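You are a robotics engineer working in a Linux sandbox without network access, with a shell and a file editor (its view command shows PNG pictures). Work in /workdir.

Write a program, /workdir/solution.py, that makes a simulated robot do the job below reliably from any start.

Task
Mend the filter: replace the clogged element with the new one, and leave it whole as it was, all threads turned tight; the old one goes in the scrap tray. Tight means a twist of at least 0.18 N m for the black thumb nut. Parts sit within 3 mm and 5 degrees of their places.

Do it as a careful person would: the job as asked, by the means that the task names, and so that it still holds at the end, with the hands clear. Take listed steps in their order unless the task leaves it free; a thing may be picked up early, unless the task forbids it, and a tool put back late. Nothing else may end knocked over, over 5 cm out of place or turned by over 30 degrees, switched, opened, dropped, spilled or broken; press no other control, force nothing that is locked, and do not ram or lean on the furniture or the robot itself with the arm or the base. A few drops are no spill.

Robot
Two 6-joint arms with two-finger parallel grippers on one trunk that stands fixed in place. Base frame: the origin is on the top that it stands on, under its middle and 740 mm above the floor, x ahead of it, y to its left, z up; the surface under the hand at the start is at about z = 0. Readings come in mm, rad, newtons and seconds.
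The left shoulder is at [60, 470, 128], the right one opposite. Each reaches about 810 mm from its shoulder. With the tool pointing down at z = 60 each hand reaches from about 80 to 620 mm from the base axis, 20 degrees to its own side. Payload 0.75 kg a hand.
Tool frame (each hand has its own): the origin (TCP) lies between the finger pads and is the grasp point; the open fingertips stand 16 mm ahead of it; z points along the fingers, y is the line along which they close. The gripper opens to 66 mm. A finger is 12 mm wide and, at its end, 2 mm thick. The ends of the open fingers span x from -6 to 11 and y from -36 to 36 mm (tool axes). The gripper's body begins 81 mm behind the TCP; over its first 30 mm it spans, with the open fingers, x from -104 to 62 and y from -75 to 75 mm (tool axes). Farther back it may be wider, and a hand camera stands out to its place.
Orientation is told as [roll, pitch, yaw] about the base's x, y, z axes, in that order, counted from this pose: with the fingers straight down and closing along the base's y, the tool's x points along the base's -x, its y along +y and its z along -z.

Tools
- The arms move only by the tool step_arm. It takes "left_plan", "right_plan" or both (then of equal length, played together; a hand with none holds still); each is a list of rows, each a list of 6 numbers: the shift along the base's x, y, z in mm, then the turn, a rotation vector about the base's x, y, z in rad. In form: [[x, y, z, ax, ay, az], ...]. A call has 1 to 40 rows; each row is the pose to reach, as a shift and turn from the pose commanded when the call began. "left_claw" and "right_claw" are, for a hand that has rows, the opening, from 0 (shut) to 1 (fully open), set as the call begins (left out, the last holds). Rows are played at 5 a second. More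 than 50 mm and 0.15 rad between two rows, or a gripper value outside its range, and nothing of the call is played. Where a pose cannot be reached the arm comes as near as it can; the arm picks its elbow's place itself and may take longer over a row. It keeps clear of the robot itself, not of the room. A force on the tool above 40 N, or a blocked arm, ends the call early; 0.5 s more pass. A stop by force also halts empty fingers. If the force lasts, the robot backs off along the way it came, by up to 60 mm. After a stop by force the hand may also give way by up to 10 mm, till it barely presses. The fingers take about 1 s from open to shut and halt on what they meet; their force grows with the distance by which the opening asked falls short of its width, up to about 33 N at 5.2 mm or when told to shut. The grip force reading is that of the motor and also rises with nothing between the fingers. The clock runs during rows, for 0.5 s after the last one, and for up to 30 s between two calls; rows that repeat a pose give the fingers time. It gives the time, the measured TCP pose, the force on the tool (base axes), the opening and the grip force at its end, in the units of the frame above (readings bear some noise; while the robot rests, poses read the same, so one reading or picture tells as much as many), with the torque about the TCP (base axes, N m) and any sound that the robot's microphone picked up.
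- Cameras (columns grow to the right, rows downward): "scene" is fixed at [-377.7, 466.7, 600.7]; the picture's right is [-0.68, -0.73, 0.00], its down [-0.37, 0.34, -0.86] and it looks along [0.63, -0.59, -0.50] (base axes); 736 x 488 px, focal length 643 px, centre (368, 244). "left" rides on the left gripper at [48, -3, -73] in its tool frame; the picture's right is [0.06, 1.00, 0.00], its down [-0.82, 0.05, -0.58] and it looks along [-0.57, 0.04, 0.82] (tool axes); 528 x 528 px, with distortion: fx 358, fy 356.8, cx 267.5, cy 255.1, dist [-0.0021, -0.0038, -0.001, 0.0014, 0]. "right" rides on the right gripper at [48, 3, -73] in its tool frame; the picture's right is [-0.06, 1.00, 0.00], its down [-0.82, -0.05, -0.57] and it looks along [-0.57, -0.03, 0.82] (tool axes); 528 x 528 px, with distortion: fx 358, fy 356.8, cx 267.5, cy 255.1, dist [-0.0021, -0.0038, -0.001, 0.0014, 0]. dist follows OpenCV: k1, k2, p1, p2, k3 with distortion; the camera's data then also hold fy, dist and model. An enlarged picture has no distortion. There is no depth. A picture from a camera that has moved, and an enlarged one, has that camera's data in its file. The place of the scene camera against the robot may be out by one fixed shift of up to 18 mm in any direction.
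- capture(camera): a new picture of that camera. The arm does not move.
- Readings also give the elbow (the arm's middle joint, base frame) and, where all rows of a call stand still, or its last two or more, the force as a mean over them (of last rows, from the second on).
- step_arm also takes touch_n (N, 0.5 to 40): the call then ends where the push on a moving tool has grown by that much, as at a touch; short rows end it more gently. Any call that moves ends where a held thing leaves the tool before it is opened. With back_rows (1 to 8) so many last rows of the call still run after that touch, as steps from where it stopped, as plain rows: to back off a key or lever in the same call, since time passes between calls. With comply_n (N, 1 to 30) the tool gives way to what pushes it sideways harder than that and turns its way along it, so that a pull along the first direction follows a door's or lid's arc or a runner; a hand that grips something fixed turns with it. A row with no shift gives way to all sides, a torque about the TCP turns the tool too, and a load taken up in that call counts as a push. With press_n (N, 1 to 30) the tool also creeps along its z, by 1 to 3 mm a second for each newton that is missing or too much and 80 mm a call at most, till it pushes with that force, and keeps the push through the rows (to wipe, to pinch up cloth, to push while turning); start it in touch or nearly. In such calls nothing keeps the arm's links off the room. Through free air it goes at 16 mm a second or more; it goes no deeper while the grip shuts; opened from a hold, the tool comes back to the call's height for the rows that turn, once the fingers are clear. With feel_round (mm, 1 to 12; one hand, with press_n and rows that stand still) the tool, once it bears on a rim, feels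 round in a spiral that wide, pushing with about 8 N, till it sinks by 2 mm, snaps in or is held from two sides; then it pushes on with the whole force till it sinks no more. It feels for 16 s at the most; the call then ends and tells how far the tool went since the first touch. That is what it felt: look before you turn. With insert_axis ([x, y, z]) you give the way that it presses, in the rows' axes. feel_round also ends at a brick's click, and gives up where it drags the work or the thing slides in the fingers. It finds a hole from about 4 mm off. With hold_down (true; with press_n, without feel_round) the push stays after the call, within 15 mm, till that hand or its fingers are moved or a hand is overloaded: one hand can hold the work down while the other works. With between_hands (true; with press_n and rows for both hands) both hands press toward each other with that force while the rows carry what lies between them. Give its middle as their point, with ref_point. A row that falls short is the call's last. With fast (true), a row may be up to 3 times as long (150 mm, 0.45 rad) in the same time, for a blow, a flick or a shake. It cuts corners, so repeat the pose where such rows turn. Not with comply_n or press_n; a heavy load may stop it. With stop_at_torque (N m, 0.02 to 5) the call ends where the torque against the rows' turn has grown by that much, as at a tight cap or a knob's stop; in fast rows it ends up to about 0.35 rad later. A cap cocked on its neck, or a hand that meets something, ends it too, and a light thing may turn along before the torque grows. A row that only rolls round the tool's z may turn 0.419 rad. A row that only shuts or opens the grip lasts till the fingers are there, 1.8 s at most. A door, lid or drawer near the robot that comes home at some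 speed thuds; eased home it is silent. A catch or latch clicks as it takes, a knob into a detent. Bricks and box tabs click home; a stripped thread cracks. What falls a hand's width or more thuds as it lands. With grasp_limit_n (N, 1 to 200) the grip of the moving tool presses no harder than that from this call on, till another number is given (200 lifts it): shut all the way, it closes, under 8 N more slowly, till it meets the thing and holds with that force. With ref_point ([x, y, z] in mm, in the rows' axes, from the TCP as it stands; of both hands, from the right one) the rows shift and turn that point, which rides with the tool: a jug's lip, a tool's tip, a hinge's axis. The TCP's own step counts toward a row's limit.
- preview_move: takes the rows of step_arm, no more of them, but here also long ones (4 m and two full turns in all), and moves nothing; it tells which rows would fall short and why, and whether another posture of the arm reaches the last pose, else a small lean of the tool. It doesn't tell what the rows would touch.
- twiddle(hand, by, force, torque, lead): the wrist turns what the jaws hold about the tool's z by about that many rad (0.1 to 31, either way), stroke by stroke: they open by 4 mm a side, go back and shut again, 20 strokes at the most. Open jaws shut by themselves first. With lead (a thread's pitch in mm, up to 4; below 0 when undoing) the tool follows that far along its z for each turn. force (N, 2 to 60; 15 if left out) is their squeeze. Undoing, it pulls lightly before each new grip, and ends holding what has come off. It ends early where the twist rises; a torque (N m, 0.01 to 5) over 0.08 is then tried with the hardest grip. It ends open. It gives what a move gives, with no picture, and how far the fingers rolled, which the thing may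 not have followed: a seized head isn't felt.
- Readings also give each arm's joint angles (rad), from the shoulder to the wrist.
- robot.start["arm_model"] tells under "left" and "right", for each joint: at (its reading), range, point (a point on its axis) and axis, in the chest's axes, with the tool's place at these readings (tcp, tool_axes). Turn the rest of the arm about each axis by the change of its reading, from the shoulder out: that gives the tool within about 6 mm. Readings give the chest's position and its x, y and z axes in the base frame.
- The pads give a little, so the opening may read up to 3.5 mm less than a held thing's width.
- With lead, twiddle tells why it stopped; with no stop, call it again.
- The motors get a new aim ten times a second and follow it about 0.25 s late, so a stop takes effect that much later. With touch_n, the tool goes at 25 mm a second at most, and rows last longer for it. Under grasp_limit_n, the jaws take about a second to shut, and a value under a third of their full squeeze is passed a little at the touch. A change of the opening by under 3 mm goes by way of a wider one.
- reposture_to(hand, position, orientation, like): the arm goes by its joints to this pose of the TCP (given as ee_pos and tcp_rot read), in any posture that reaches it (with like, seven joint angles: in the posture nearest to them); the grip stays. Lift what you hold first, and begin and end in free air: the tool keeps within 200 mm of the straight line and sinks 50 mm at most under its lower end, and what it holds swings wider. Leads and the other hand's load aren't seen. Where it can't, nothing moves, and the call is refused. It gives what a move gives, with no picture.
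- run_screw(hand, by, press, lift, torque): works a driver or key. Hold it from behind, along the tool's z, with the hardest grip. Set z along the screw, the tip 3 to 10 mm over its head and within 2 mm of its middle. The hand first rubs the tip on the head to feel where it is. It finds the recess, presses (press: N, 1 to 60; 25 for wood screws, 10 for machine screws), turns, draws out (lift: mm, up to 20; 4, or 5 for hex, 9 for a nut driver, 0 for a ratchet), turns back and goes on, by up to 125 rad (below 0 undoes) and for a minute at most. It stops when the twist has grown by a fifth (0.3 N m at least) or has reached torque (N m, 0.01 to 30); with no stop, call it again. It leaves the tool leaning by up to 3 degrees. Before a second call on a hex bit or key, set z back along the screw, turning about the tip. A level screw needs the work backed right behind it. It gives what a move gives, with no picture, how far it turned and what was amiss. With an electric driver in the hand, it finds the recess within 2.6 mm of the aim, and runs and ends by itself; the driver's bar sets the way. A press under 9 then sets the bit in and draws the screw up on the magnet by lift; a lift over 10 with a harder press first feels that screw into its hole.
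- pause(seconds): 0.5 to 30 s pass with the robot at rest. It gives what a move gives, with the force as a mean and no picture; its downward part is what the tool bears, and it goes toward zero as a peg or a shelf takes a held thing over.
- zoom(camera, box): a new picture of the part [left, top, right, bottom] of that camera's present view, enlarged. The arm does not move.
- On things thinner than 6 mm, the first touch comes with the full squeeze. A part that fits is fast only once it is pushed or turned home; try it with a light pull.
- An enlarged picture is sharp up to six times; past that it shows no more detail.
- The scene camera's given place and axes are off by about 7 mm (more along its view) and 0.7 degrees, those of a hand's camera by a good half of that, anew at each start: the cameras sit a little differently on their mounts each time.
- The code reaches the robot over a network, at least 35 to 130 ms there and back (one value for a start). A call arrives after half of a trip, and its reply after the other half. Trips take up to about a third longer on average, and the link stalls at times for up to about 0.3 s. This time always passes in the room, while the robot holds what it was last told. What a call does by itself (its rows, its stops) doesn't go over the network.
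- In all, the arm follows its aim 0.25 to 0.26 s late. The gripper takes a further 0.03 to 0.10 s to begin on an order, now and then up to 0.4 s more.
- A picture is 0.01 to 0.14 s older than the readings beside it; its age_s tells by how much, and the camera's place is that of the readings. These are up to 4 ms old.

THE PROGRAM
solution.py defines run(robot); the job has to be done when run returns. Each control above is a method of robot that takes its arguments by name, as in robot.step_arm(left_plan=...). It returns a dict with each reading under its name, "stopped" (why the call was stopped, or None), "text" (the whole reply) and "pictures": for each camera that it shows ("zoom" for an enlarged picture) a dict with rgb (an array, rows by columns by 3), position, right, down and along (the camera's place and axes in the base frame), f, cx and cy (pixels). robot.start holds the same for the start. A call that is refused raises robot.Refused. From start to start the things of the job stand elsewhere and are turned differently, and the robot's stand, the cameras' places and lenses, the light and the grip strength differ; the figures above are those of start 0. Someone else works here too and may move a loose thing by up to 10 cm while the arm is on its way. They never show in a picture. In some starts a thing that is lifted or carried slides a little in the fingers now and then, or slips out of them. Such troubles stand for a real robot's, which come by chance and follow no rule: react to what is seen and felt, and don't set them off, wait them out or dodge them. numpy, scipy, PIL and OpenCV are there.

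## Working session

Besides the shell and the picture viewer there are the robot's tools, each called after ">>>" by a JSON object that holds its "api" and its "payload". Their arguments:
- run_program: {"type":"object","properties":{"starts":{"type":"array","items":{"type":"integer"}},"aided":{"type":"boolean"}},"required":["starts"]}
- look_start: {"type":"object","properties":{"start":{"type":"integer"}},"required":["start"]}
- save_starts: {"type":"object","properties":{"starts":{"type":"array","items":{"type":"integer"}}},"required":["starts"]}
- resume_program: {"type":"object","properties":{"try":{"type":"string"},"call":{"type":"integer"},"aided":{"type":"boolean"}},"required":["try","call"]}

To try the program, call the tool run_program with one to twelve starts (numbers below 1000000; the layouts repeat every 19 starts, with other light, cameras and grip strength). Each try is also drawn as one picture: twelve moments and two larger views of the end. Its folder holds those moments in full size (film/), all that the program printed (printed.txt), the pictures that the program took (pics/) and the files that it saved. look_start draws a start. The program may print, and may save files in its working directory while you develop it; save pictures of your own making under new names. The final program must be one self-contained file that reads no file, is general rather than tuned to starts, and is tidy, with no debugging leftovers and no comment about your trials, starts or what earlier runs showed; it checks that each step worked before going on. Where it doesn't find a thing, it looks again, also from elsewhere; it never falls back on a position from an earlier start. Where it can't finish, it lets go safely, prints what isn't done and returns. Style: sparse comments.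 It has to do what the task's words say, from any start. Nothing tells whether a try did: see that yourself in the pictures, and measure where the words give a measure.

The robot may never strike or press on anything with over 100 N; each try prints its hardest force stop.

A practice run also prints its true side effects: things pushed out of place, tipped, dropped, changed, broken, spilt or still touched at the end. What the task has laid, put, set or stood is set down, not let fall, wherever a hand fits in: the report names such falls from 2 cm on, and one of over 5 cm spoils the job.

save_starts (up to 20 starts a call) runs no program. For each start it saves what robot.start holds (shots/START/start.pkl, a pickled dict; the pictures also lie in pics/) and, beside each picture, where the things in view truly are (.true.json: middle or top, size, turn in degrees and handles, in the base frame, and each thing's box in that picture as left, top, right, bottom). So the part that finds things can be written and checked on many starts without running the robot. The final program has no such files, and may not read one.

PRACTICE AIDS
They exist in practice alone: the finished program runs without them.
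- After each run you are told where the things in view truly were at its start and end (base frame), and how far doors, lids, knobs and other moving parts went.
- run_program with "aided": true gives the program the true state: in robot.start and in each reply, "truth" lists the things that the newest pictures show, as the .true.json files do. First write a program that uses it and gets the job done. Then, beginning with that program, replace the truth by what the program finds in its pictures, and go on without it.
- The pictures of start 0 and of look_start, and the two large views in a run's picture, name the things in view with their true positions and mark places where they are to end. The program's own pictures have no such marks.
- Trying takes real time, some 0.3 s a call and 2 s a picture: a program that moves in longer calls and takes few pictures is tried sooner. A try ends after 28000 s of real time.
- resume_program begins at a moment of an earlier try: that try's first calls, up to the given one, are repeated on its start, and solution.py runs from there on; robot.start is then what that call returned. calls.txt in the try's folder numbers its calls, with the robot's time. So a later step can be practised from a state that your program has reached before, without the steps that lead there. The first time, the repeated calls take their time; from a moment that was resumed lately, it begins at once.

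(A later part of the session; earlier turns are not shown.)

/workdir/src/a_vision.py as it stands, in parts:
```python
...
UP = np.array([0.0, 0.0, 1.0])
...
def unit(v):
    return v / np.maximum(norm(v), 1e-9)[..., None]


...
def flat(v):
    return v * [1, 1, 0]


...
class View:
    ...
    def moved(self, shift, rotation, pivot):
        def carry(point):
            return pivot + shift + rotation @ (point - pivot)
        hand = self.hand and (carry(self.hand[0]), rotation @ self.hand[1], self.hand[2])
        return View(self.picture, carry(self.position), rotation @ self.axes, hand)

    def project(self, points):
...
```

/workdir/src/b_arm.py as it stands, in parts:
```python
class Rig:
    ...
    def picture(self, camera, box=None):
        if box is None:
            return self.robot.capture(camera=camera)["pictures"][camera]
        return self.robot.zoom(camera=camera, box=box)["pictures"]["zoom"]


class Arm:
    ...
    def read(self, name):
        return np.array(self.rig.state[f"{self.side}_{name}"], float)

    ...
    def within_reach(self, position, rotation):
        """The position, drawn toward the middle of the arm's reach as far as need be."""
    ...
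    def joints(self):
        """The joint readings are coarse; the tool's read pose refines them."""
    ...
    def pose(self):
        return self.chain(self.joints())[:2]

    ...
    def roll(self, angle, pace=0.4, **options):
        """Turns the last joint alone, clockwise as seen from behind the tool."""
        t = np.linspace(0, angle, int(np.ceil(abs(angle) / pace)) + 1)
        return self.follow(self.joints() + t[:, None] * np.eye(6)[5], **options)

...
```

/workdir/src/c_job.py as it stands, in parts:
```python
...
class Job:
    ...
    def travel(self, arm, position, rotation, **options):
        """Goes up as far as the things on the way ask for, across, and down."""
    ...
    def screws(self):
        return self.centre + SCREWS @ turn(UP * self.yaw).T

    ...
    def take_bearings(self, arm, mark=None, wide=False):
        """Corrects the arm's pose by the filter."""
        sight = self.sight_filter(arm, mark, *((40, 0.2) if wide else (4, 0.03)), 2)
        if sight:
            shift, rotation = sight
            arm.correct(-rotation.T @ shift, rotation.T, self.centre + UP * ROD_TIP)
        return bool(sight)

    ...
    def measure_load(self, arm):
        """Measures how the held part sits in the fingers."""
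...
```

```bash
cd /workdir && cat src/c_job.py
```

```text
def hand_points():
    """Points on the underside of the open hand, in tool axes."""
    points = [[x, y, -81] for x in np.linspace(-104, 62, 9) for y in np.linspace(-75, 75, 8)]
    points += [[x, y, -55] for x in (30, 50, 70) for y in (-22, 0, 22)]
    for z, xs, ys in ((16, (-3, 11), (33, 37)), (0, (-6, 16), (33, 43)), (-25, (-10, 22), (33, 52)), (-55, (-15, 30), (33, 70))):
        points += [[x, side * y, z] for x in xs for y in ys for side in (-1, 1)]
    return np.array(points, float)


class Table:
    """Which places of the table were seen to be bare (1), covered (-1) or not at all (0)."""
    STEP = 5.0

    def __init__(self):
        self.cells = level_grid(np.array([250.0, 0, 0]), 450, self.STEP)
        self.state = np.zeros(self.cells.shape[:2], int)

    def note(self, view, anew=False):
        colours = view.colours(self.cells, 1.5)
        bare, seen = measure("pale", colours) < -0.9 * (colours.mean(-1) + 15), view.shows(self.cells)
        self.state[seen & ~bare & ((self.state == 0) | anew)] = -1
        self.state[seen & bare] = 1

    def distance(self, point):
        return norm(flat(self.cells - point))

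    def room(self):
        return ndimage.distance_transform_edt(~ndimage.binary_opening(self.state < 1, np.ones((2, 2)))) * self.STEP

    def relief(self):
        """Whatever covers the table is taken to rise steeply from its edge."""
        return np.clip(1.4 * self.STEP * (ndimage.distance_transform_edt(self.state < 0) - 1), 0, 265)


class Job:
    HAND = hand_points()
    LOOKOUTS = {"right": [(240, -40), (130, -40), (70, -190), (200, -200), (270, -330)],
                "left": [(110, 150), (240, 130), (70, 230), (250, 290), (200, 30)]}
    LOOKOUT_HEIGHT = 285.0
    STROKE = 5.2
    TWIST = 0.36

    def __init__(self, robot):
        self.rig, self.table = Rig(robot), Table()
        self.right, self.left = Arm(self.rig, "right"), Arm(self.rig, "left")
        self.nut, self.bowl = Part("thumb nut", *NUT), Part("bowl", *BOWL)
        self.old, self.new = Part("clogged element", *ELEMENT), Part("new element", *ELEMENT, fitted=False)
        self.parts = [self.nut, self.bowl, self.old, self.new]
        self.centre, self.yaw, self.tray = None, 0.0, None

    # Getting about

    def heights(self, spare=None):
        """How high things stand on each place of the table, leaving one part out."""
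        heights = self.table.relief()
        if spare is not None and not spare.fitted:
            heights[self.table.distance(spare.top) < 45] = 0
        columns = [(np.zeros(3), 45, 70), (np.zeros(3), 20, 200)]
        if self.centre is not None:
            heights[self.table.distance(self.centre) < 110] = 0
            columns += [(self.centre, 66, 45), (self.centre, 5, ROD_TIP)]
        if self.tray is not None:
            heights[self.table.distance(self.tray) < 130] = 0
            columns.append((self.tray, 100, 35))
        columns += [(part.top, part.width / 2 + 3, part.top[2]) for part in self.parts if part.top is not None and part is not spare]
        for place, radius, height in columns:
            heights = np.where(self.table.distance(place) < radius, np.maximum(heights, height), heights)
        return heights

    def clearance(self, position, rotation, heights):
        near = (heights > 0) & (self.table.distance(position) < 190)
        gaps = (position + self.HAND @ rotation.T)[:, None] - (self.table.cells[near] + UP * heights[near][:, None])
        gaps[..., 2] = np.maximum(gaps[..., 2], 0)
        return norm(gaps).min(initial=100)

    def travel(self, arm, position, rotation, **options):
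        """Goes up as far as the things on the way ask for, across, and down."""
        p, r = arm.pose()
        way, cells, stages = flat(position - p), self.table.cells, []
        if norm(way) > 15 or norm(turn_of(rotation @ r.T)) > 0.3:
            along = np.clip(dot(cells - p, way) / max(way @ way, 1), 0, 1)
            aside, heights = norm(flat(cells - p - along[..., None] * way)), self.heights()
            hang = max(16, arm.load.height + arm.load_top[2]) if arm.load else 16
            level = min(max(heights[aside < 45].max(initial=0) + hang + 18, heights[aside < 125].max(initial=0) - 35), 290)
            if p[2] < level - 5:
                stages.append((arm.within_reach(flat(p) + UP * level, r), r))
            if position[2] < level - 5:
                stages.append((arm.within_reach(flat(position) + UP * level, rotation), rotation))
        if any(arm.go(*stage, **options) for stage in stages + [(position, rotation)]):
            raise Trouble(f"the {arm.side} arm was stopped on its way")

    def rest(self, arm):
        side = np.sign(arm.pivots[0, 1])
        self.travel(arm, np.array([260, side * 350, self.LOOKOUT_HEIGHT]), DOWN, claw=66)

    def lookouts(self, arm):
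        for x, y in self.LOOKOUTS[arm.side]:
            self.travel(arm, arm.within_reach(np.array([x, y, self.LOOKOUT_HEIGHT]), DOWN), DOWN)
            yield arm.look()

    # The filter

    def screws(self):
        return self.centre + SCREWS @ turn(UP * self.yaw).T

    def sight_filter(self, arm, mark, slack, swing, least):
        """The filter's shift and turn about the rod's tip as the hand's camera sees it, or None.

        The screws lie in one plane, so the part that stands highest (the mark) is needed to tell the tilt.
        """
        tip, wide = self.centre + UP * ROD_TIP, slack > 5
        top = self.centre + UP * mark.seat if mark else tip
        view = arm.look(np.vstack([self.screws(), top + UP * 15]), 6 + slack * 0.6)
        pairs = match_screws(screw_spots(view, self.centre, 70 + slack), self.screws(), slack, swing)
        keep('view', name='filter', view=view.__dict__, centre=self.centre, pairs=pairs, truth=self.rig.robot.truth)  #D
        if len(pairs) < least:
            log('   screws', len(pairs))  #D
            return None
        sigma = np.array([20, 20, 20, 0.06, 0.06, 0.06 + swing]) if wide else np.array([0.7, 0.7, 0.7, 0.003, 0.003, 0.004])
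        scale = 0.06 + 0.2 * view.pixel_size(self.centre)
        shift, rotation, _ = line_up(view.position, pairs, tip, sigma, scale)
        if mark:
            seen = view.moved(-rotation.T @ shift, rotation.T, tip)
            fits = locate(seen, mark, top, 2 if not wide else 16 if len(pairs) < 4 else 5, 0.3)
            found, share = fits[0] if fits else (top, 0)
            log('   mark', mark.name, found - top, round(share, 2))  #D
            if share < 0.5:
                return None
            pairs.append((top, tip + shift + rotation @ (found - tip)))
        shift, rotation, misfit = line_up(view.position, pairs, tip, sigma, scale)
        log('   filter', len(pairs), shift, np.degrees(turn_of(rotation)), round(misfit, 2))  #D
        return (shift, rotation) if misfit < 1.5 and rotation[2, 2] > 0.98 else None

    def find_filter(self):
        """Finds the filter by its nut and its screws; its upright axis and its foot correct the arm's tilt and height."""
        arm = self.right
        for view in self.lookouts(arm):
            for place, score in best_places(view, self.nut.figure[:1], flat(view.position) + [60, 0, self.nut.seat], 170, 2.5)[:2]:
                log('nut?', place, round(score, 2))  #D
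                if score < 0.6 or arm.posture(flat(place) + UP * 210, DOWN) is None:
                    continue
                self.centre, self.yaw = flat(place), 0.0
                arm.go(self.centre + UP * 210, DOWN)
                sight = self.sight_filter(arm, self.nut, 35, np.pi / 2, 3)
                if sight:
                    (shift, rotation), p = sight, arm.pose()[0]
                    level = onto(rotation[:, 2], UP)
                    foot = p + level @ (self.centre + UP * ROD_TIP + shift - rotation[:, 2] * ROD_TIP - p)
                    arm.correct(-UP * foot[2], level, p)
                    self.centre, self.yaw = flat(foot), turn_of(level @ rotation)[2]
                    for part in (self.nut, self.bowl, self.old):
                        part.top, part.axis = self.centre + UP * part.seat, UP
                    log('filter at', self.centre, np.degrees(self.yaw))  #D
                    return
                self.centre = None
        raise Trouble("the filter was not found")

    def take_bearings(self, arm, mark=None, wide=False):
        """Corrects the arm's pose by the filter."""
        sight = self.sight_filter(arm, mark, *((40, 0.2) if wide else (4, 0.03)), 2)
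        if sight:
            shift, rotation = sight
            arm.correct(-rotation.T @ shift, rotation.T, self.centre + UP * ROD_TIP)
        return bool(sight)

    def square_up(self, arm, mark, rotation):
        """Takes the arm's bearings with an empty hand, from another place where the first look fails."""
        for back, height in ((0, 60), (25, 80), (-10, 40)):
            back += 30 * abs(np.sin(np.arctan2(-rotation[1, 0], -rotation[0, 0]) - self.yaw))
            place = self.centre + UP * (mark.seat + height) + back * unit(flat(rotation[:, 0]))
            self.travel(arm, arm.within_reach(place, rotation), rotation, claw=66)
            if self.take_bearings(arm, mark, wide=True):
                return True
        return False

    # Loose parts

    def spy(self, view, part, near, half):
        """Looks for a part that stands on the table."""
        for top, share in locate(view, part, flat(near) + UP * part.height, half, 2):
            log('   spy', part.name, top, round(share, 2), brief(self, part))  #D
            if share > 0.65 and norm(flat(top - self.centre)) > 50 and (self.tray is None or part is self.old or norm(flat(top - self.tray)) > 60):
                part.top, part.axis, part.fitted = top, UP, False
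                return True
        return False

    def seek(self, arm, part):
        if part.top is not None:
            rotation = pointing_down(arm.bearing(part.top) / 2)
            self.travel(arm, arm.within_reach(flat(part.top) + UP * 210 - 10 * rotation[:, 0], rotation), rotation, claw=66)
            if self.spy(arm.look(), part, part.top, 120):
                return
        for view in self.lookouts(arm):
            if self.spy(view, part, view.position + [90, 0, 0], 240):
                return
        raise Trouble(f"the {part.name} was not found")

    def extent(self, part, top, axis):
        ring = heading(np.arange(8) * np.pi / 4) @ onto(UP, axis).T * part.width * 0.55
        return np.vstack([top + ring, top - axis * part.height + ring])

    def pinpoint(self, arm, part, slack):
        view = arm.look(self.extent(part, part.top, part.axis), slack + 4)
        keep('view', name='pinpoint', view=view.__dict__, part=part.name, top=part.top, truth=self.rig.robot.truth)  #D
        if not part.fitted:
            return self.spy(view, part, part.top, slack)
        top, _, share = refine(view, part.edges, part.top, UP, [1.5, 1.5, 1, 0.01, 0.01, 0.01])
        log('   pinpoint', part.name, top - self.centre, round(share, 2), brief(self, part))  #D
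        part.top = top if share > 0.5 else part.top
        return share > 0.5

    def grip_position(self, part, rotation):
        return part.top - part.grip_depth * part.axis - rotation[:, 0] * (1 if part is self.nut else 4)

    def best_rotation(self, arm, places, spare=None):
        """The hand's rotation that reaches all the places and keeps clear of things at the first."""
        heights, bearing, best = self.heights(spare), arm.bearing(places[0]), (-np.inf, None)
        for lean in (0, 0.1, 0.2, -0.2, 0.3, 0.4, -0.4, 0.5, 0.6):
            for yaw in bearing + (np.arange(-8, 9) * np.pi / 12 if lean == 0 else np.array([-0.3, 0, 0.3])):
                rotation = pointing_down(yaw, lean)
                score = min(self.clearance(places[0], rotation, heights), 25) - 30 * abs(lean) - 2 * abs(yaw - (self.yaw if arm is self.right else bearing))
                if score > best[0] and all(arm.posture(place, rotation) is not None for place in places):
                    best = score, rotation
        if best[1] is None:
            raise Trouble(f"a place is out of the {arm.side} arm's reach")
        return best[1]

    def pick(self, arm, part, rotation=None):
        for _ in range(4):
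            if not part.fitted:
                self.seek(arm, part)
                grip = part.top - UP * part.grip_depth
                rotation = self.best_rotation(arm, [grip, grip + UP * 60], part)
            hover = UP * (part.grip_depth + 32)
            self.travel(arm, self.grip_position(part, rotation) + hover, rotation, claw=66)
            if not self.pinpoint(arm, part, 20):
                part.fitted = False
                continue
            arm.settle(self.grip_position(part, rotation) + hover, rotation, 1.2, 6)
            if not arm.go(self.grip_position(part, rotation) + UP * 2, rotation, pace=10, touch_n=20) and self.pinpoint(arm, part, 8):
                arm.settle(self.grip_position(part, rotation), rotation, 0.8)
                if self.grasp(arm, part):
                    return
            arm.claw(66)
            arm.rise(hover[2])
        raise Trouble(f"the {part.name} could not be gripped")

    def grasp(self, arm, part):
        arm.claw(0)
        log('grasp', part.name, arm.read("opening"))  #D
        if abs(arm.read("opening") - part.width + 1) > 4:
            return False
        p, r = arm.pose()
        arm.load, arm.load_top, arm.load_axis = part, (part.top - p) @ r * [1, 0, 1], part.axis @ r
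        return True

    def lift(self, arm):
        """Lifts the gripped part straight off the rod or the table."""
        part = arm.load
        height = ROD_TIP + 14 - (part.top[2] - part.height) if part.fitted else 25
        on_rod, part.fitted, part.top = part.fitted, False, None
        p, r = arm.pose()
        if arm.go(p + UP * height, r, pace=8 if on_rod else 12):
            raise Trouble(f"the {part.name} is stuck")

    def measure_load(self, arm):
        """Measures how the held part sits in the fingers."""
        part, (p, r) = arm.load, arm.pose()
        top, axis = p + r @ arm.load_top, r @ arm.load_axis
        view = arm.look(self.extent(part, top, axis), 8)
        keep('view', name='load', view=view.__dict__, part=part.name, top=top, axis=axis, truth=self.rig.robot.truth)  #D
        top, axis, share = refine(view, part.edges, top, axis, [3, 3, 3, 0.05, 0.05, 0.05])
        log('   load', part.name, (top - p) @ r, np.degrees(axis @ r)[:2], round(share, 2), 'world', top - axis * part.height / 2, brief(self, part))  #D
        if share > 0.55:
            arm.load_top, arm.load_axis = (top - p) @ r, axis @ r
        return share > 0.55

    def pose_for(self, arm, foot, rotation):
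        """The hand's pose, near the rotation, that holds the part upright with its foot at the place."""
        rotation = onto(rotation @ arm.load_axis, UP) @ rotation
        return foot + UP * arm.load.height - rotation @ arm.load_top, rotation

    def release(self, arm):
        part, (p, r) = arm.load, arm.pose()
        part.top, part.axis, arm.load = p + r @ arm.load_top, UP, None
        arm.claw(min(66, part.width + 16))
        arm.rise(part.grip_depth + 32, pace=15)

    def set_down(self, arm, foot, rotation):
        self.travel(arm, *self.pose_for(arm, foot + UP * 35, rotation))
        self.measure_load(arm)
        arm.go(*self.pose_for(arm, foot + UP * 10, rotation), pace=10)
        touched = arm.go(*self.pose_for(arm, foot - UP * 14, rotation), pace=2.5, touch_n=8)
        log('   down', touched, arm.pose()[0] - self.pose_for(arm, foot, rotation)[0])  #D
        self.release(arm)

    def free_spot(self, arm, part):
        """A bare place near the filter where the hand has room to set the part down and to take it again."""
        room, heights, cells = self.table.room(), self.heights(), self.table.cells
        room = np.minimum(room, ndimage.distance_transform_edt(heights == 0) * Table.STEP) - part.width / 2
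        merit = np.minimum(room, 55) - 0.08 * self.table.distance(self.centre) - 0.15 * abs(self.table.distance(arm.pivots[0]) - 380)
        merit[(self.table.distance(self.centre) < 125) | (self.table.distance(arm.pivots[0]) < 220) | (cells[..., 0] < 90) | (room < 15)] = -np.inf
        for _ in range(12):
            index = np.unravel_index(merit.argmax(), merit.shape)
            spot, grip = cells[index], cells[index] + UP * (part.height - part.grip_depth)
            if merit[index] == -np.inf:
                break
            if arm.posture(spot + UP * 200, DOWN) is not None:
                rotation = self.best_rotation(arm, [grip])
                log('   spot', spot, room[index], self.clearance(grip, rotation, heights))  #D
                if self.clearance(grip, rotation, heights) > 12:
                    return spot, rotation
            merit[self.table.distance(spot) < 30] = -np.inf
        raise Trouble(f"there is no room to set the {part.name} down")

    def park(self, arm):
        self.set_down(arm, *self.free_spot(arm, arm.load))

    # The tray

    def spy_tray(self, view, arm):
        cells = self.table.cells + UP * 28
        colours, seen = view.colours(cells, 1.0), view.shows(cells)
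        if arm.load:
            p, r = arm.pose()
            hull = cv2.convexHull(view.project(self.extent(arm.load, p + r @ arm.load_top, r @ arm.load_axis)).astype(np.float32))
            seen &= np.array([cv2.pointPolygonTest(hull, pixel, True) < -4 for pixel in view.project(cells).reshape(-1, 2).tolist()]).reshape(seen.shape)
        vote = seen * np.where(measure("orange", colours) > 0.6 * (colours.mean(-1) + 15), 1, -1).astype(np.float32)
        grid, scores = level_grid(np.zeros(3), 110, Table.STEP), []
        for angle in np.arange(12) * np.pi / 12:
            inside = np.all(abs(grid @ turn(UP * angle))[..., :2] < [65, 80], -1)
            scores.append(cv2.filter2D(vote, -1, (inside / inside.sum()).astype(np.float32)))
        score = np.max(scores, 0)
        keep('view', name='tray', view=view.__dict__, truth=self.rig.robot.truth)  #D
        log('   tray', cells[score > score.max() - 0.01].mean(0), score.max().round(2), [t.get('top') for t in self.rig.robot.truth if 'tray' in t['name']])  #D
        if score.max() > 0.35:
            self.tray = flat(cells[score > score.max() - 0.01].mean(0))
        return score.max() > 0.35

    def find_tray(self, arm):
        if not any(self.spy_tray(view, arm) for view in self.lookouts(arm)):
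            raise Trouble("the scrap tray was not found")

    def scrap(self, arm, rotation):
        for _ in range(4):
            place = self.tray
            self.travel(arm, *self.pose_for(arm, place + UP * 125, rotation))
            if not self.spy_tray(arm.look(), arm):
                self.find_tray(arm)
            elif norm(self.tray - place) < 25:
                return self.set_down(arm, self.tray + UP * 4, rotation)
        raise Trouble("the scrap tray does not stay in its place")

    # On the rod

    def line_up_load(self, arm, mouth, roll=None):
        """Holds the load's hole, so far above its foot, just over the rod's tip. Gives the foot's place at the touch."""
        rotation, foot = pointing_down(self.yaw), self.centre + UP * (ROD_TIP - mouth)
        self.travel(arm, *self.pose_for(arm, self.centre + UP * (ROD_TIP + 20), rotation))
        self.take_bearings(arm)
        self.measure_load(arm)
        if roll is not None:
            arm.roll(roll - arm.joints()[5])
            rotation = arm.pose()[1]
        hole = arm.load_top - arm.load_axis * (arm.load.height - mouth)
        if mouth:
            arm.settle(*self.pose_for(arm, self.centre + UP * (ROD_TIP + 12), rotation), 2, 6, hole)
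        arm.go(*self.pose_for(arm, foot + UP * 7, rotation), pace=8)
        arm.settle(*self.pose_for(arm, foot + UP * 6, rotation), 0.4, 2.5, hole)
        trail(self, arm, 'aimed', hole)  #D
        return foot, rotation

    def foot_height(self, arm):
        p, r = arm.pose()
        return (p + r @ arm.load_top)[2] - arm.load.height

    def put_on(self, arm):
        """Slides the held part down the rod onto its seat."""
        part = arm.load
        seat = self.centre + UP * (part.seat - part.height)
        for _ in range(3):
            foot, rotation = self.line_up_load(arm, part.height - 3 if part is self.bowl else 0)
            for _ in range(3):
                arm.go(*self.pose_for(arm, seat - UP * 6, rotation), pace=3, touch_n=12)
                trail(self, arm, f'pushed {self.foot_height(arm) - seat[2]:.1f}')  #D
                if self.foot_height(arm) < seat[2] + 3.5:
                    self.release(arm)
                    part.fitted, part.top = True, self.centre + UP * part.seat
                    return
                arm.feel_round()
                trail(self, arm, f'felt {self.foot_height(arm) - seat[2]:.1f}')  #D
            arm.rise(ROD_TIP + 14 - self.foot_height(arm), pace=8)
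        raise Trouble(f"the {part.name} does not go onto the rod")

    def held_by_thread(self, arm, start):
        arm.rise(4, pace=2.5)
        trail(self, arm, 'pulled')  #D
        return arm.pose()[0][2] < start + 3

    def start_thread(self, arm):
        for _ in range(5):
            foot, rotation = self.line_up_load(arm, 0, -self.STROKE / 2)
            arm.go(*self.pose_for(arm, foot - UP * 6, rotation), pace=2, touch_n=10)
            trail(self, arm, f'touched {self.foot_height(arm):.1f}')  #D
            arm.rise(-1)
            arm.roll(self.STROKE, stop_at_torque=0.2)
            trail(self, arm, 'turned')  #D
            if self.held_by_thread(arm, arm.pose()[0][2]):
                arm.take_aim()
                self.nut.fitted, self.nut.top = True, self.centre + UP * (ROD_TIP + self.nut.height - 2)
                return
            arm.rise(15)
        raise Trouble("the nut does not take the thread")

    def regrip_nut(self, arm, roll):
        arm.load = None
        arm.claw(46)
        arm.roll(roll - arm.joints()[5])
        rotation = arm.pose()[1]
        rotation = onto(rotation[:, 2], -UP) @ rotation
        arm.settle(self.grip_position(self.nut, rotation), rotation, 0.9, 1.8)
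        if not self.grasp(arm, self.nut):
            raise Trouble("the nut could not be gripped")
        trail(self, arm, 'gripped')  #D

    def undo_nut(self, arm):
        nut, rotation, loose = self.nut, pointing_down(self.yaw), ROD_TIP + self.nut.height - 1
        if not self.square_up(arm, nut, rotation):
            raise Trouble("the nut was not seen on the filter")
        arm.settle(nut.top + UP * 25, rotation, 1.5, 6)
        arm.go(nut.top + UP * 2, rotation, pace=10)
        for _ in range(14):
            self.regrip_nut(arm, self.STROKE / 2)
            nut.top = self.centre + UP * min(nut.top[2] + PITCH * self.STROKE / (2 * np.pi), loose)
            nearly_off, start = nut.top[2] > loose - 1.3, arm.pose()[0][2]
            if nearly_off:
                arm.rise(1)
            arm.roll(-self.STROKE)
            trail(self, arm, 'turned')  #D
            if nearly_off and not self.held_by_thread(arm, start + 0.8):
                return
        raise Trouble("the nut does not come off")

    def tighten_nut(self, arm):
        nut = self.nut
        for _ in range(14):
            self.regrip_nut(arm, -self.STROKE / 2)
            stopped = arm.roll(self.STROKE, pace=0.2, stop_at_torque=0.12)
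            trail(self, arm, 'turned')  #D
            while stopped and arm.joints()[5] < self.STROKE / 2:
                arm.roll(0.08)
                log('   twist', arm.twist().round(2), arm.joints()[5].round(2))  #D
                if arm.twist() > self.TWIST:
                    arm.load_top = (nut.top - arm.pose()[0]) @ arm.pose()[1]
                    self.release(arm)
                    return
            nut.top = self.centre + UP * max(nut.top[2] - PITCH * self.STROKE / (2 * np.pi), nut.seat)
        raise Trouble("the nut does not get tight")

    # The steps

    def prepare(self):
        for arm in (self.left, self.right):
            arm.take_aim()
            self.rest(arm)
            if not arm.measure_mount():
                arm.go(arm.pose()[0] - [40, 0, 0])
                arm.measure_mount()
        self.find_filter()
        for view in self.lookouts(self.right):
            self.table.note(view)
            if self.new.top is None:
                self.spy(view, self.new, view.position + [90, 0, 0], 240)

    def take_off_nut(self):
        self.undo_nut(self.right)
        self.lift(self.right)
        self.park(self.right)

    def take_off_bowl(self):
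        self.pick(self.right, self.bowl, pointing_down(self.yaw))
        self.lift(self.right)
        self.park(self.right)

    def scrap_old(self):
        arm = self.left
        self.rest(self.right)
        self.find_tray(arm)
        rotation = self.best_rotation(arm, [self.centre + UP * 97, self.centre + UP * 205, self.tray + UP * 180], self.old)
        if not self.square_up(arm, self.old, rotation):
            raise Trouble("the clogged element was not seen on the filter")
        self.pick(arm, self.old, rotation)
        self.lift(arm)
        self.scrap(arm, rotation)
        self.rest(arm)

    def fit(self, part):
        self.pick(self.right, part)
        self.lift(self.right)
        if part is self.nut:
            self.start_thread(self.right)
            self.tighten_nut(self.right)
        else:
            self.put_on(self.right)
        self.square_up(self.right, part, pointing_down(self.yaw))
        self.pinpoint(self.right, part, 4)
```

```bash
cd /workdir && for f in dev/m1.py dev/hooks.py dev/mk.sh dev/r1.py dev/lg.sh dev/sh.py; do echo "=== $f"; cat $f; done; ls; ls runs 2>/dev/null | tail -5
```

```text
=== dev/m1.py
def main(robot):
    job=Job(robot)
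    try:
        job.prepare(); snap(job,'prepared'); job.take_off_nut(); snap(job,'nut off'); job.take_off_bowl(); snap(job,'bowl off'); job.scrap_old(); snap(job,'scrapped')
        job.fit(job.new); snap(job,'new on'); job.fit(job.bowl); snap(job,'bowl on'); job.fit(job.nut); snap(job,'nut on'); job.rest(job.right); log('DONE')
    except Trouble as e:
        snap(job,'trouble'); robot.capture(camera='scene'); log('TROUBLE',e)
=== dev/hooks.py
import pickle as _pk, numpy as _np, time as _time
_np.set_printoptions(suppress=True,linewidth=200,precision=2)
LOG=[]; PX=None
LF=open('log.txt','w')
def log(*a):
    print(f'[{PX.n if PX else 0}]',*a,flush=True,file=LF)
    if str(a[0]).startswith(('TROUBLE','DONE','!')): print(f'[{PX.n}]',*a)
def keep(tag,**k): LOG.append((tag,dict(k,n=PX.n)))
NAMES={'thumb nut':'black thumb nut','bowl':'clear filter bowl','clogged element':'clogged element','new element':'element'}
def truth_of(job,part):
    return [('T',t['centre'],t['tilt'],t['yaw']) for t in PX.truth if t['name']==NAMES[part.name] and 'centre' in t]
def brief(job,part): return ' '.join(f'T{_np.array(c).astype(int)} tilt {t} yaw {y}' for _,c,t,y in truth_of(job,part))
def trail(job,arm,tag,point=_np.zeros(3)):
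    p,r=arm.pose(); log('  ',tag,p+r@point-job.centre,'tilt',r[:2,2]*57.3,'q5',arm.joints()[5].round(2),'F',arm.read('ft_force'),arm.read('moment'),arm.read('opening'),brief(job,arm.load) if arm.load else '','t',job.rig.state['t'])
class Proxy:
    def __init__(s,r):
        global PX
        s._r=r; s.start=r.start; s.Refused=r.Refused; s.n=0; s.truth=r.start.get('truth',[]); PX=s
    def __getattr__(s,name):
        def f(**k):
            res=getattr(s._r,name)(**k); s.n+=1
            if 'truth' in res: s.truth=res['truth']
            LOG.append((name,dict(n=s.n,args=k,res={a:b for a,b in res.items() if a!='pictures'})))
            if name not in('capture','zoom'):
                extra=[l for l in res['text'].split('\n') if l and not l.startswith(('left_','right_','chest','t:','left joints','right joints'))]
                if res.get('stopped') or extra: log('>>',name,{a:b for a,b in k.items() if 'plan' not in a},'->',str(res.get('stopped'))[:95],[e for e in extra if not e.startswith(('stopped','stops so','hardest'))])
            return res
        return f
def dump(): _pk.dump(LOG,open('log.pkl','wb'))
def snap(job,tag):
    import copy
    st=dict(job={k:v for k,v in job.__dict__.items() if k not in('rig','table','right','left','nut','bowl','old','new','parts')},table=job.table.state,
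      parts=[dict(top=p.top,axis=p.axis,fitted=p.fitted) for p in job.parts],
      arms=[dict({k:v for k,v in a.__dict__.items() if k not in('rig','eye','load')},eye=a.eye and a.eye.__dict__,load=a.load and job.parts.index(a.load)) for a in(job.right,job.left)])
    LOG.append(('snap',dict(n=PX.n,tag=tag,st=copy.deepcopy(st)))); log('=== stage',tag)
def restore(job,run,n):
    st=[k for t,k in _pk.load(open(f'/workdir/runs/{run}/log.pkl','rb')) if t=='snap' and k['n']==n][-1]['st']
    job.__dict__.update(st['job']); job.table.state=st['table']
    for p,d in zip(job.parts,st['parts']): p.__dict__.update(d)
    for a,d in zip((job.right,job.left),st['arms']):
        e,l=d.pop('eye'),d.pop('load'); a.__dict__.update(d); a.load=None if l is None else job.parts[l]
        a.eye=e and View(e['picture'],e['position'],e['axes'])
    PX.n=n
=== dev/mk.sh
#!/bin/bash
# builds a development solution.py from the hooks and the given parts
cd /workdir; cat dev/hooks.py "$@" > solution.py
cat >> solution.py <<'EOT'

def run(robot):
    try: main(Proxy(robot))
    finally: dump()
EOT
=== dev/r1.py
def setup(robot,run,n,start=0):
    job=Job.__new__(Job); robot.start.setdefault('arm_model',_pk.load(open(f'/workdir/shots/{start%19}/start.pkl','rb'))['arm_model']); job.__init__(robot); restore(job,run,n); return job
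def peek(job,arm,tag,point=np.zeros(3)):
    job.rig.robot.zoom(camera=arm.side,box=[220,200,320,300]); trail(job,arm,tag,point)
=== dev/lg.sh
#!/bin/bash
# lg.sh run from to
awk -v a=${2:-0} -v b=${3:-9999} '{n=substr($1,2)+0; if(n>=a&&n<=b) print}' /workdir/runs/$1/log.txt | grep -v "settle\|grasp " | sed 's/stopped in row/stop/; s/(right hand): //; s/(left hand): //; s/the force on the tool changed by as much as was asked.*got//; s/the force on the tool changed by as.*/touch/; s/  */ /g' | cut -c1-170
=== dev/sh.py
exec(open('/workdir/dev/ana2.py').read())
def V(k): d=k['view']; return View(d['picture'],d['position'],d['axes'],d['hand'])
def views(run,name=None): return [k for t,k in load(run) if t=='view' and (name is None or k['name']==name)]
PARTS={'thumb nut':Part('thumb nut',*NUT),'bowl':Part('bowl',*BOWL),'new element':Part('new element',*ELEMENT),'clogged element':Part('clogged element',*ELEMENT)}
def plain(k,size=400): return label(cv2.resize((255*(k['view']['picture']['rgb']/255.)**.7).astype(np.uint8),(size,size),interpolation=cv2.INTER_AREA),f"{k['n']} {k['name']} {k.get('part','')}")
if __name__=='__main__':
    ks=[k for k in views(sys.argv[1]) if len(sys.argv)<3 or k['name'] in sys.argv[2:] or str(k['n']) in sys.argv[2:]]
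    save([plain(k,380) for k in ks],min(4,len(ks)))
dev
pics
runs
shots
solution.py
src
start0
019_start0
020_start0
020_start1
020_start2
020_start3
```

```bash
cd /workdir && ls runs/020_start0 runs/020_start0/film | head -40; cat runs/020_start0/printed.txt | tail -30; dev/lg.sh 020_start0 | cut -c1-150 | grep -v "turned\|gripped" | head -150
```

```text
runs/020_start0:
calls.txt
film
film.png
log.pkl
log.txt
pics
printed.txt
solution.py

runs/020_start0/film:
00_0s.png
01_27s.png
02_53s.png
03_78s.png
04_102s.png
05_128s.png
06_171s.png
07_220s.png
08_278s.png
09_346s.png
10_432s.png
11_526s.png
[297] DONE
[3] mount left [-1.35 -1.39 -1.14] 1.0
[6] mount right [ 1.18 4.13 -4.79] 0.83
[8] nut? [217.69 -20.45 135. ] 1.0
[10] mark thumb nut [-0.37 0.33 -0.07] 0.76
[10] filter 5 [-3.19 4.17 -3.11] [-2.8 -3.07 2.59] 0.03
[10] filter at [209.68 -12.07 -0. ] 2.5879783432902226
[12] spy new element [ 269.82 -204.03 57.16] 0.93 T[ 258 -204 28] tilt 0 yaw 82.0
[20] === stage prepared
[22] mark thumb nut [-0.24 0.04 0.17] 0.78
[22] filter 5 [0.43 0.32 0.33] [-0.16 0.16 -0.01] 0.02
[26] >> step_arm {'right_claw': 0.696969696969697} -> stop 3 the held thing left the tool; the commanded pose is now the meas []
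[68] pulled [ 0.83 -0.68 139.81] tilt [ 0.33 -0.19] q5 -2.6 F [ 1.5 1.8 -18.2] [-0.14 -0.18 0. ] 27.9 T[205 -10 131] tilt 0 yaw -175.0 t 115.5
[80] pulled [ 1.52 2.11 152.81] tilt [-0.08 0.41] q5 -2.61 F [ 2.3 10.4 0.5] [-0.11 0. 0.01] 28.6 T[206 -7 143] tilt 1 yaw 123.0 t 133.3
[81] spot [100. -90. 0.] 54.962219947249025 17.874757160399422
[85] load thumb nut [ 2.38 -0.75 -0.8 ] [ 0.8 -0.21] 0.92 world [ 97.23 -88.81 45.55] T[ 93 -85 45] tilt 0 yaw -134.0
[87] >> step_arm {'touch_n': 8} -> stop 8 touch
[88] down stop 8 [ 0.82 -1.8 0.97]
[90] === stage nut off
[94] pinpoint bowl [ -0.89 -1.08 117.81] 0.93 T[205 -10 80] tilt 0 yaw -90.0
[98] pinpoint bowl [ -0.82 -1.49 117.23] 0.94 T[205 -10 80] tilt 0 yaw -90.0
[103] spot [ 175. -160. 0.] 54.264726786234235 47.12287865457753
[106] load bowl [ 4.29 -0.54 -12.35] [ 0.15 -0.47] 0.98 world [ 176.59 -159.68 70.76] T[ 174 -154 72] tilt 0 yaw -83.0
[108] >> step_arm {'touch_n': 8} -> stop 8 touch
[109] down stop 8 [-0.72 -2.01 -0.45]
[111] === stage bowl off
[114] tray [171. 132. 28.] 1.0 [[161.0, 153.0, 4.0], None]
[117] mark clogged element [-5.5 1.28 0.05] 0.9
[117] filter 3 [-9.94 -7.87 0.5 ] [-1.28 -3.06 -5.82] 0.0
[120] pinpoint clogged element [ -1.24 0.56 107.13] 0.91 T[205 -10 79] tilt 0 yaw -90.0
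[124] pinpoint clogged element [ -1.03 0.3 107.02] 0.93 T[205 -10 79] tilt 0 yaw -90.0
[131] tray [166.56 136.56 28. ] 0.52 [[161.0, 153.0, 4.0], None]
[133] load clogged element [ 3.62 -0.92 -12.04] [0.5 0.17] 0.97 world [164.78 136.93 67.12] T[165 142 66] tilt 0 yaw -90.0
[135] >> step_arm {'touch_n': 8} -> stop 9 touch
[136] down stop 9 [-0.41 -0.48 0.92]
[139] === stage scrapped
[141] spy new element [ 259.17 -208.67 54.11] 0.92 T[ 258 -204 28] tilt 0 yaw 82.0
[143] spy new element [ 258.36 -208.76 54.41] 0.99 T[ 258 -204 28] tilt 0 yaw 82.0
[146] spy new element [ 257.99 -208.97 55.21] 0.99 T[ 258 -204 28] tilt 0 yaw 82.0
[151] filter 3 [-0.01 -0.1 0.08] [-0.02 0.01 0.01] 0.01
[152] load new element [ 2.96 -0.45 -12.12] [ 0.47 -0.11] 0.98 world [208.76 -12.7 170.7 ] T[204 -10 171] tilt 1 yaw 77.0
[155] aimed [ -0.01 0.3 130.77] tilt [-0.4 -0.02] q5 1.2 F [ 3.8 11.8 1.3] [ 0.22 -0.01 0. ] 39.0 T[205 -9 159] tilt 0 yaw 77.0 t 269.0
[156] >> step_arm {'touch_n': 12} -> stop 38 touch
[157] pushed 0.3 [ 3.4 -0.12 95.13] tilt [-0.41 -0.07] q5 1.19 F [0.4 2.6 0.7] [-0.2 0.11 0. ] 39.0 T[206 -9 79] tilt 0 yaw 77.0 t 278.4
[161] mark new element [0.5 0.87 0.16] 0.85
[161] filter 5 [ 0.92 0.63 -0.09] [-0.4 0.3 -0.02] 0.14
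[162] pinpoint new element [ -0.11 -0.07 107.04] 0.94 T[206 -9 79] tilt 0 yaw 77.0
[162] === stage new on
[164] spy bowl [ 175.08 -162.06 70.23] 0.9 T[ 172 -156 36] tilt 0 yaw -83.0
[166] spy bowl [ 173. -163.66 71.76] 0.81 T[ 172 -156 36] tilt 0 yaw -83.0
[168] spy bowl [ 172.65 -164.58 70.88] 0.94 T[ 172 -156 36] tilt 0 yaw -83.0
[181] filter 4 [-0.28 0.8 0.29] [ 0.15 0.01 -0.03] 0.15
[182] load bowl [ 4.52 -0.13 -12.4 ] [ 0.69 -0.37] 0.92 world [210.27 -14.3 179.2 ] T[207 -12 178] tilt 1 yaw -89.0
[192] aimed [ -0.44 -0.21 127.23] tilt [-0.5 -1.08] q5 1.2 F [-1.6 -3.4 0. ] [-0.17 0.12 -0.02] 56.2 T[206 -8 93] tilt 1 yaw -90.0 t 318.2
[193] >> step_arm {'touch_n': 12} -> stop 5 touch
[194] pushed 12.0 [ 3.01 -1.17 115.51] tilt [-0.68 -1.07] q5 1.2 F [-1.7 -4.2 -3. ] [ 0.24 -0.06 0. ] 56.2 T[205 -9 90] tilt 1 yaw -90.0 t 320.4
[195] >> step_arm {'press_n': 8, 'feel_round': 3, 'insert_axis': [0, 0, -1]} -> stop 5 it sank and bears again, or is held from two sides; the command
[196] felt 1.5 [ 2.69 -2.12 105.06] tilt [-0.39 -0.2 ] q5 1.2 F [2.7 5.9 1.3] [-0.2 0.12 -0.02] 56.2 T[206 -10 80] tilt 0 yaw -90.0 t 327.9
[197] >> step_arm {'touch_n': 12} -> stop 3 touch
[198] pushed 1.8 [ 2.51 -2.42 105.36] tilt [-0.48 -0.47] q5 1.2 F [-2.1 -7.5 -2.9] [ 0.22 -0.1 0.01] 56.2 T[205 -10 80] tilt 0 yaw -90.0 t 329.9
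[202] mark bowl [-0.38 -0.19 1.22] 0.69
[202] filter 5 [-0.31 -1.51 -0.29] [ 0.34 -0.21 0.06] 0.05
[203] pinpoint bowl [ -0.6 0.13 118.2 ] 0.94 T[205 -10 80] tilt 0 yaw -90.0
[203] === stage bowl on
[205] spy thumb nut [102.11 -91.54 18.33] 0.9 T[ 96 -88 10] tilt 0 yaw -134.0
[209] spy thumb nut [102.6 -90.49 19.68] 0.84 T[ 96 -88 10] tilt 0 yaw -134.0
[212] spy thumb nut [102.36 -90.73 20.28] 0.91 T[ 96 -88 10] tilt 0 yaw -134.0
[218] filter 4 [-0.27 -0.33 0.15] [-0.04 0.02 0.01] 0.06
[219] load thumb nut [ 2.09 -0.22 -1.09] [-0.54 0.34] 0.91 world [209.22 -12.66 151.95] T[206 -11 151] tilt 1 yaw 26.0
[222] aimed [ -0.12 -0.27 129.85] tilt [-0.08 -0.53] q5 -2.58 F [ 2.8 10.6 1.7] [-0.15 0.07 -0.04] 28.1 T[203 -12 138] tilt 1 yaw -117.0 t 374.4
[223] >> step_arm {'touch_n': 10} -> stop 7 touch
[224] touched 125.1 [ -2.23 -4.14 143.07] tilt [-0.04 -1.22] q5 -2.57 F [-0.2 0.4 1.3] [-0.24 0.13 0.03] 28.1 T[202 -15 133] tilt 1 yaw -117.0 t 377.5
[227] pulled [ -2.91 -2.31 149.6 ] tilt [ 0.05 -0.97] q5 2.62 F [-0.8 -2.2 -4.4] [ 0.24 -0.04 0. ] 28.1 T[201 -13 140] tilt 1 yaw -55.0 t 383.0
[230] filter 4 [ 0.18 0.01 -0.29] [-0. -0.04 0.05] 0.03
[231] load thumb nut [ 1.84 -0.16 -1.1 ] [-0.43 -0.12] 0.96 world [208.91 -12.37 155.67] T[205 -11 154] tilt 1 yaw 26.0
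[241] aimed [ 1.27 0.55 126.87] tilt [ 0.17 -0.31] q5 -2.6 F [1.8 4.2 3.4] [-0.22 0.11 -0.01] 28.1 T[204 -11 135] tilt 0 yaw -115.0 t 400.9
[242] >> step_arm {'touch_n': 10} -> stop 8 touch
[243] touched 124.1 [ 0.39 -0.5 141.98] tilt [ 0.38 -0.03] q5 -2.6 F [ 0. 0.8 -0.4] [-0.13 0.11 0.01] 28.2 T[205 -10 132] tilt 0 yaw -114.0 t 403.8
[246] pulled [ 0.84 -0.25 141.05] tilt [ 0.45 -0.02] q5 2.6 F [ -0.8 -6.9 -22.2] [ 0.25 -0.15 0.07] 28.2 T[205 -10 131] tilt 0 yaw -51.0 t 409.1
[284] >> step_arm {'stop_at_torque': 0.12} -> stop 11 the torque grew by the amount asked; the commanded pose is now []
[286] twist 0.19 -0.74
[287] twist 0.26 -0.69
[288] twist 0.25 -0.63
[289] twist 0.33 -0.58
[290] twist 0.34 -0.54
[291] twist 0.37 -0.49
[295] mark thumb nut [-0.37 0.2 0.23] 0.78
[295] filter 5 [-0.13 0.61 0.27] [-0.02 -0.07 -0.08] 0.03
[296] pinpoint thumb nut [ -0.33 -0.01 135.79] 0.83 T[205 -10 125] tilt 0 yaw -159.0
[296] === stage nut on
[297] DONE
```

View /workdir/start0/pics/000_scene.png

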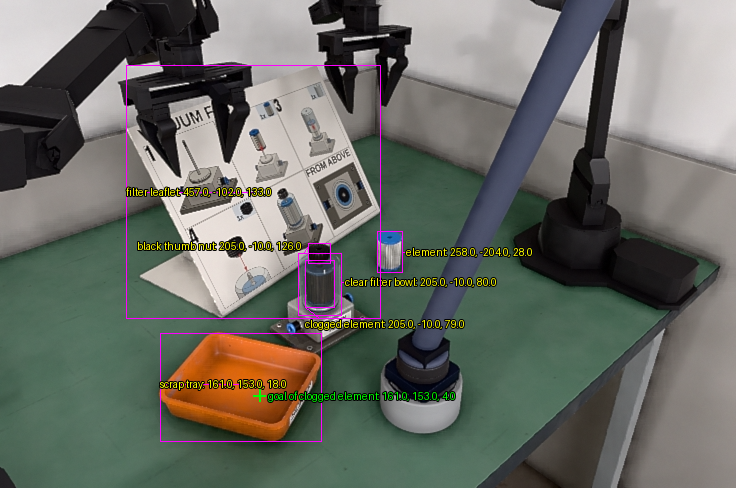

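```bash
cd /workdir && python3 - <<'EOF'
import re
s=open('src/c_job.py').read()
old=s[s.index("    def square_up("):s.index("    # Loose parts")]
new='''    def viewpoint(self, arm, rotation, height):
        """The nearest place at a height from which the hand's camera has all the screws in its picture."""
        for back in range(0, 200, 8):
            place = self.centre + UP * height + back * unit(flat(rotation[:, 0]))
            pixels = arm.eye.moved(place, rotation, np.zeros(3)).project(self.screws())
            if pixels[:, 1].max() < arm.eye.size[1] - (15 if arm.offsets.any() else 55):
                break
        return arm.within_reach(place, rotation)

    def square_up(self, arm, mark, rotation):
        """Takes the arm's bearings with an empty hand, from another place where the first look fails."""
        for height in (60, 85, 45):
            self.travel(arm, self.viewpoint(arm, rotation, mark.seat + height), rotation, claw=66)
            if self.take_bearings(arm, mark, wide=True):
                return True
        return False

'''
s=s.replace(old,new)
s=s.replace('''        self.take_bearings(arm)
        self.measure_load(arm)
        if roll is not None:
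            arm.roll(roll - arm.joints()[5])
            rotation = arm.pose()[1]
''','''        self.take_bearings(arm)
        self.measure_load(arm)
        if roll is not None:
            arm.roll(roll - arm.joints()[5])
            rotation = arm.pose()[1]
            self.take_bearings(arm)
            self.measure_load(arm)
''')
open('src/c_job.py','w').write(s)
EOF
dev/mk.sh src/a_vision.py src/b_arm.py src/c_job.py dev/m1.py; python3 -c "import ast;ast.parse(open('solution.py').read())"; df -h /workdir | tail -1; du -sh runs; cat dev/ana2.py
```

```text
/dev/vda        252G  2.3G   79G   3% /
808M	runs
import pickle,sys,time,numpy as np
from PIL import Image
np.set_printoptions(suppress=True,linewidth=200,precision=2)
def log(*a): print(*a)
def keep(*a,**k): pass
exec(open('/workdir/src/a_vision.py').read())
def load(run): return pickle.load(open(f'/workdir/runs/{run}/log.pkl','rb'))
def named(run): return {k['name']:k for t,k in load(run) if t=='view' and 'name' in k}
def oldview(k):
    d=k['view']; return View(d['picture'],d['position']+UP*2,d['axes'],(k['pose'][0]+UP*2,k['pose'][1],float(k['opening'])))
def circle(c,r,n=60):
    return c+r*heading(np.linspace(0,2*np.pi,n,endpoint=False))
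def overlay(v,ptsets,box=None,size=520,gamma=.7,dot=16):
    if box is None:
        P=v.project(np.vstack(ptsets)); m=(P.min(0)+P.max(0))/2; h=(P.max(0)-P.min(0)).max()/2+12
    else: m,h=np.array(box[:2]),box[2]
    s=size/(2*h); M=np.array([[s,0,-s*(m[0]-h-.5)-.5],[0,s,-s*(m[1]-h-.5)-.5]])
    im=cv2.warpAffine((255*(v.picture['rgb']/255.)**gamma).astype(np.uint8),M,(size,size),flags=cv2.INTER_CUBIC)
    for k,p in enumerate(ptsets):
        for u in np.clip((v.project(p)-m+h)*s-.5,-9999,9999): cv2.circle(im,(int(u[0]*16),int(u[1]*16)),dot,[(255,0,0),(255,255,0),(0,255,255),(255,0,255),(0,255,0)][k%5],-1,cv2.LINE_AA,4)
    return im
def label(im,t): cv2.putText(im,t,(4,16),0,.5,(0,0,0),3,cv2.LINE_AA); cv2.putText(im,t,(4,16),0,.5,(255,255,255),1,cv2.LINE_AA); return im
def save(ims,cols,out='/workdir/pics/m.png'):
    ims=list(ims)
    while len(ims)%cols: ims.append(ims[0]*0)
    Image.fromarray(np.vstack([np.hstack(ims[i:i+cols]) for i in range(0,len(ims),cols)])).save(out)
def showfit(v,part,top,axis,size=520,text=''):
    P,Nn,G,w=trace(v,part.edges,top,axis,1.5)
    M=np.vstack([outline(v.position,top,axis,*e[:4],18)[0] for e in part.edges])
    return label(overlay(v,[M,P+Nn*G[:,None]],size=size,dot=14),text)
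```

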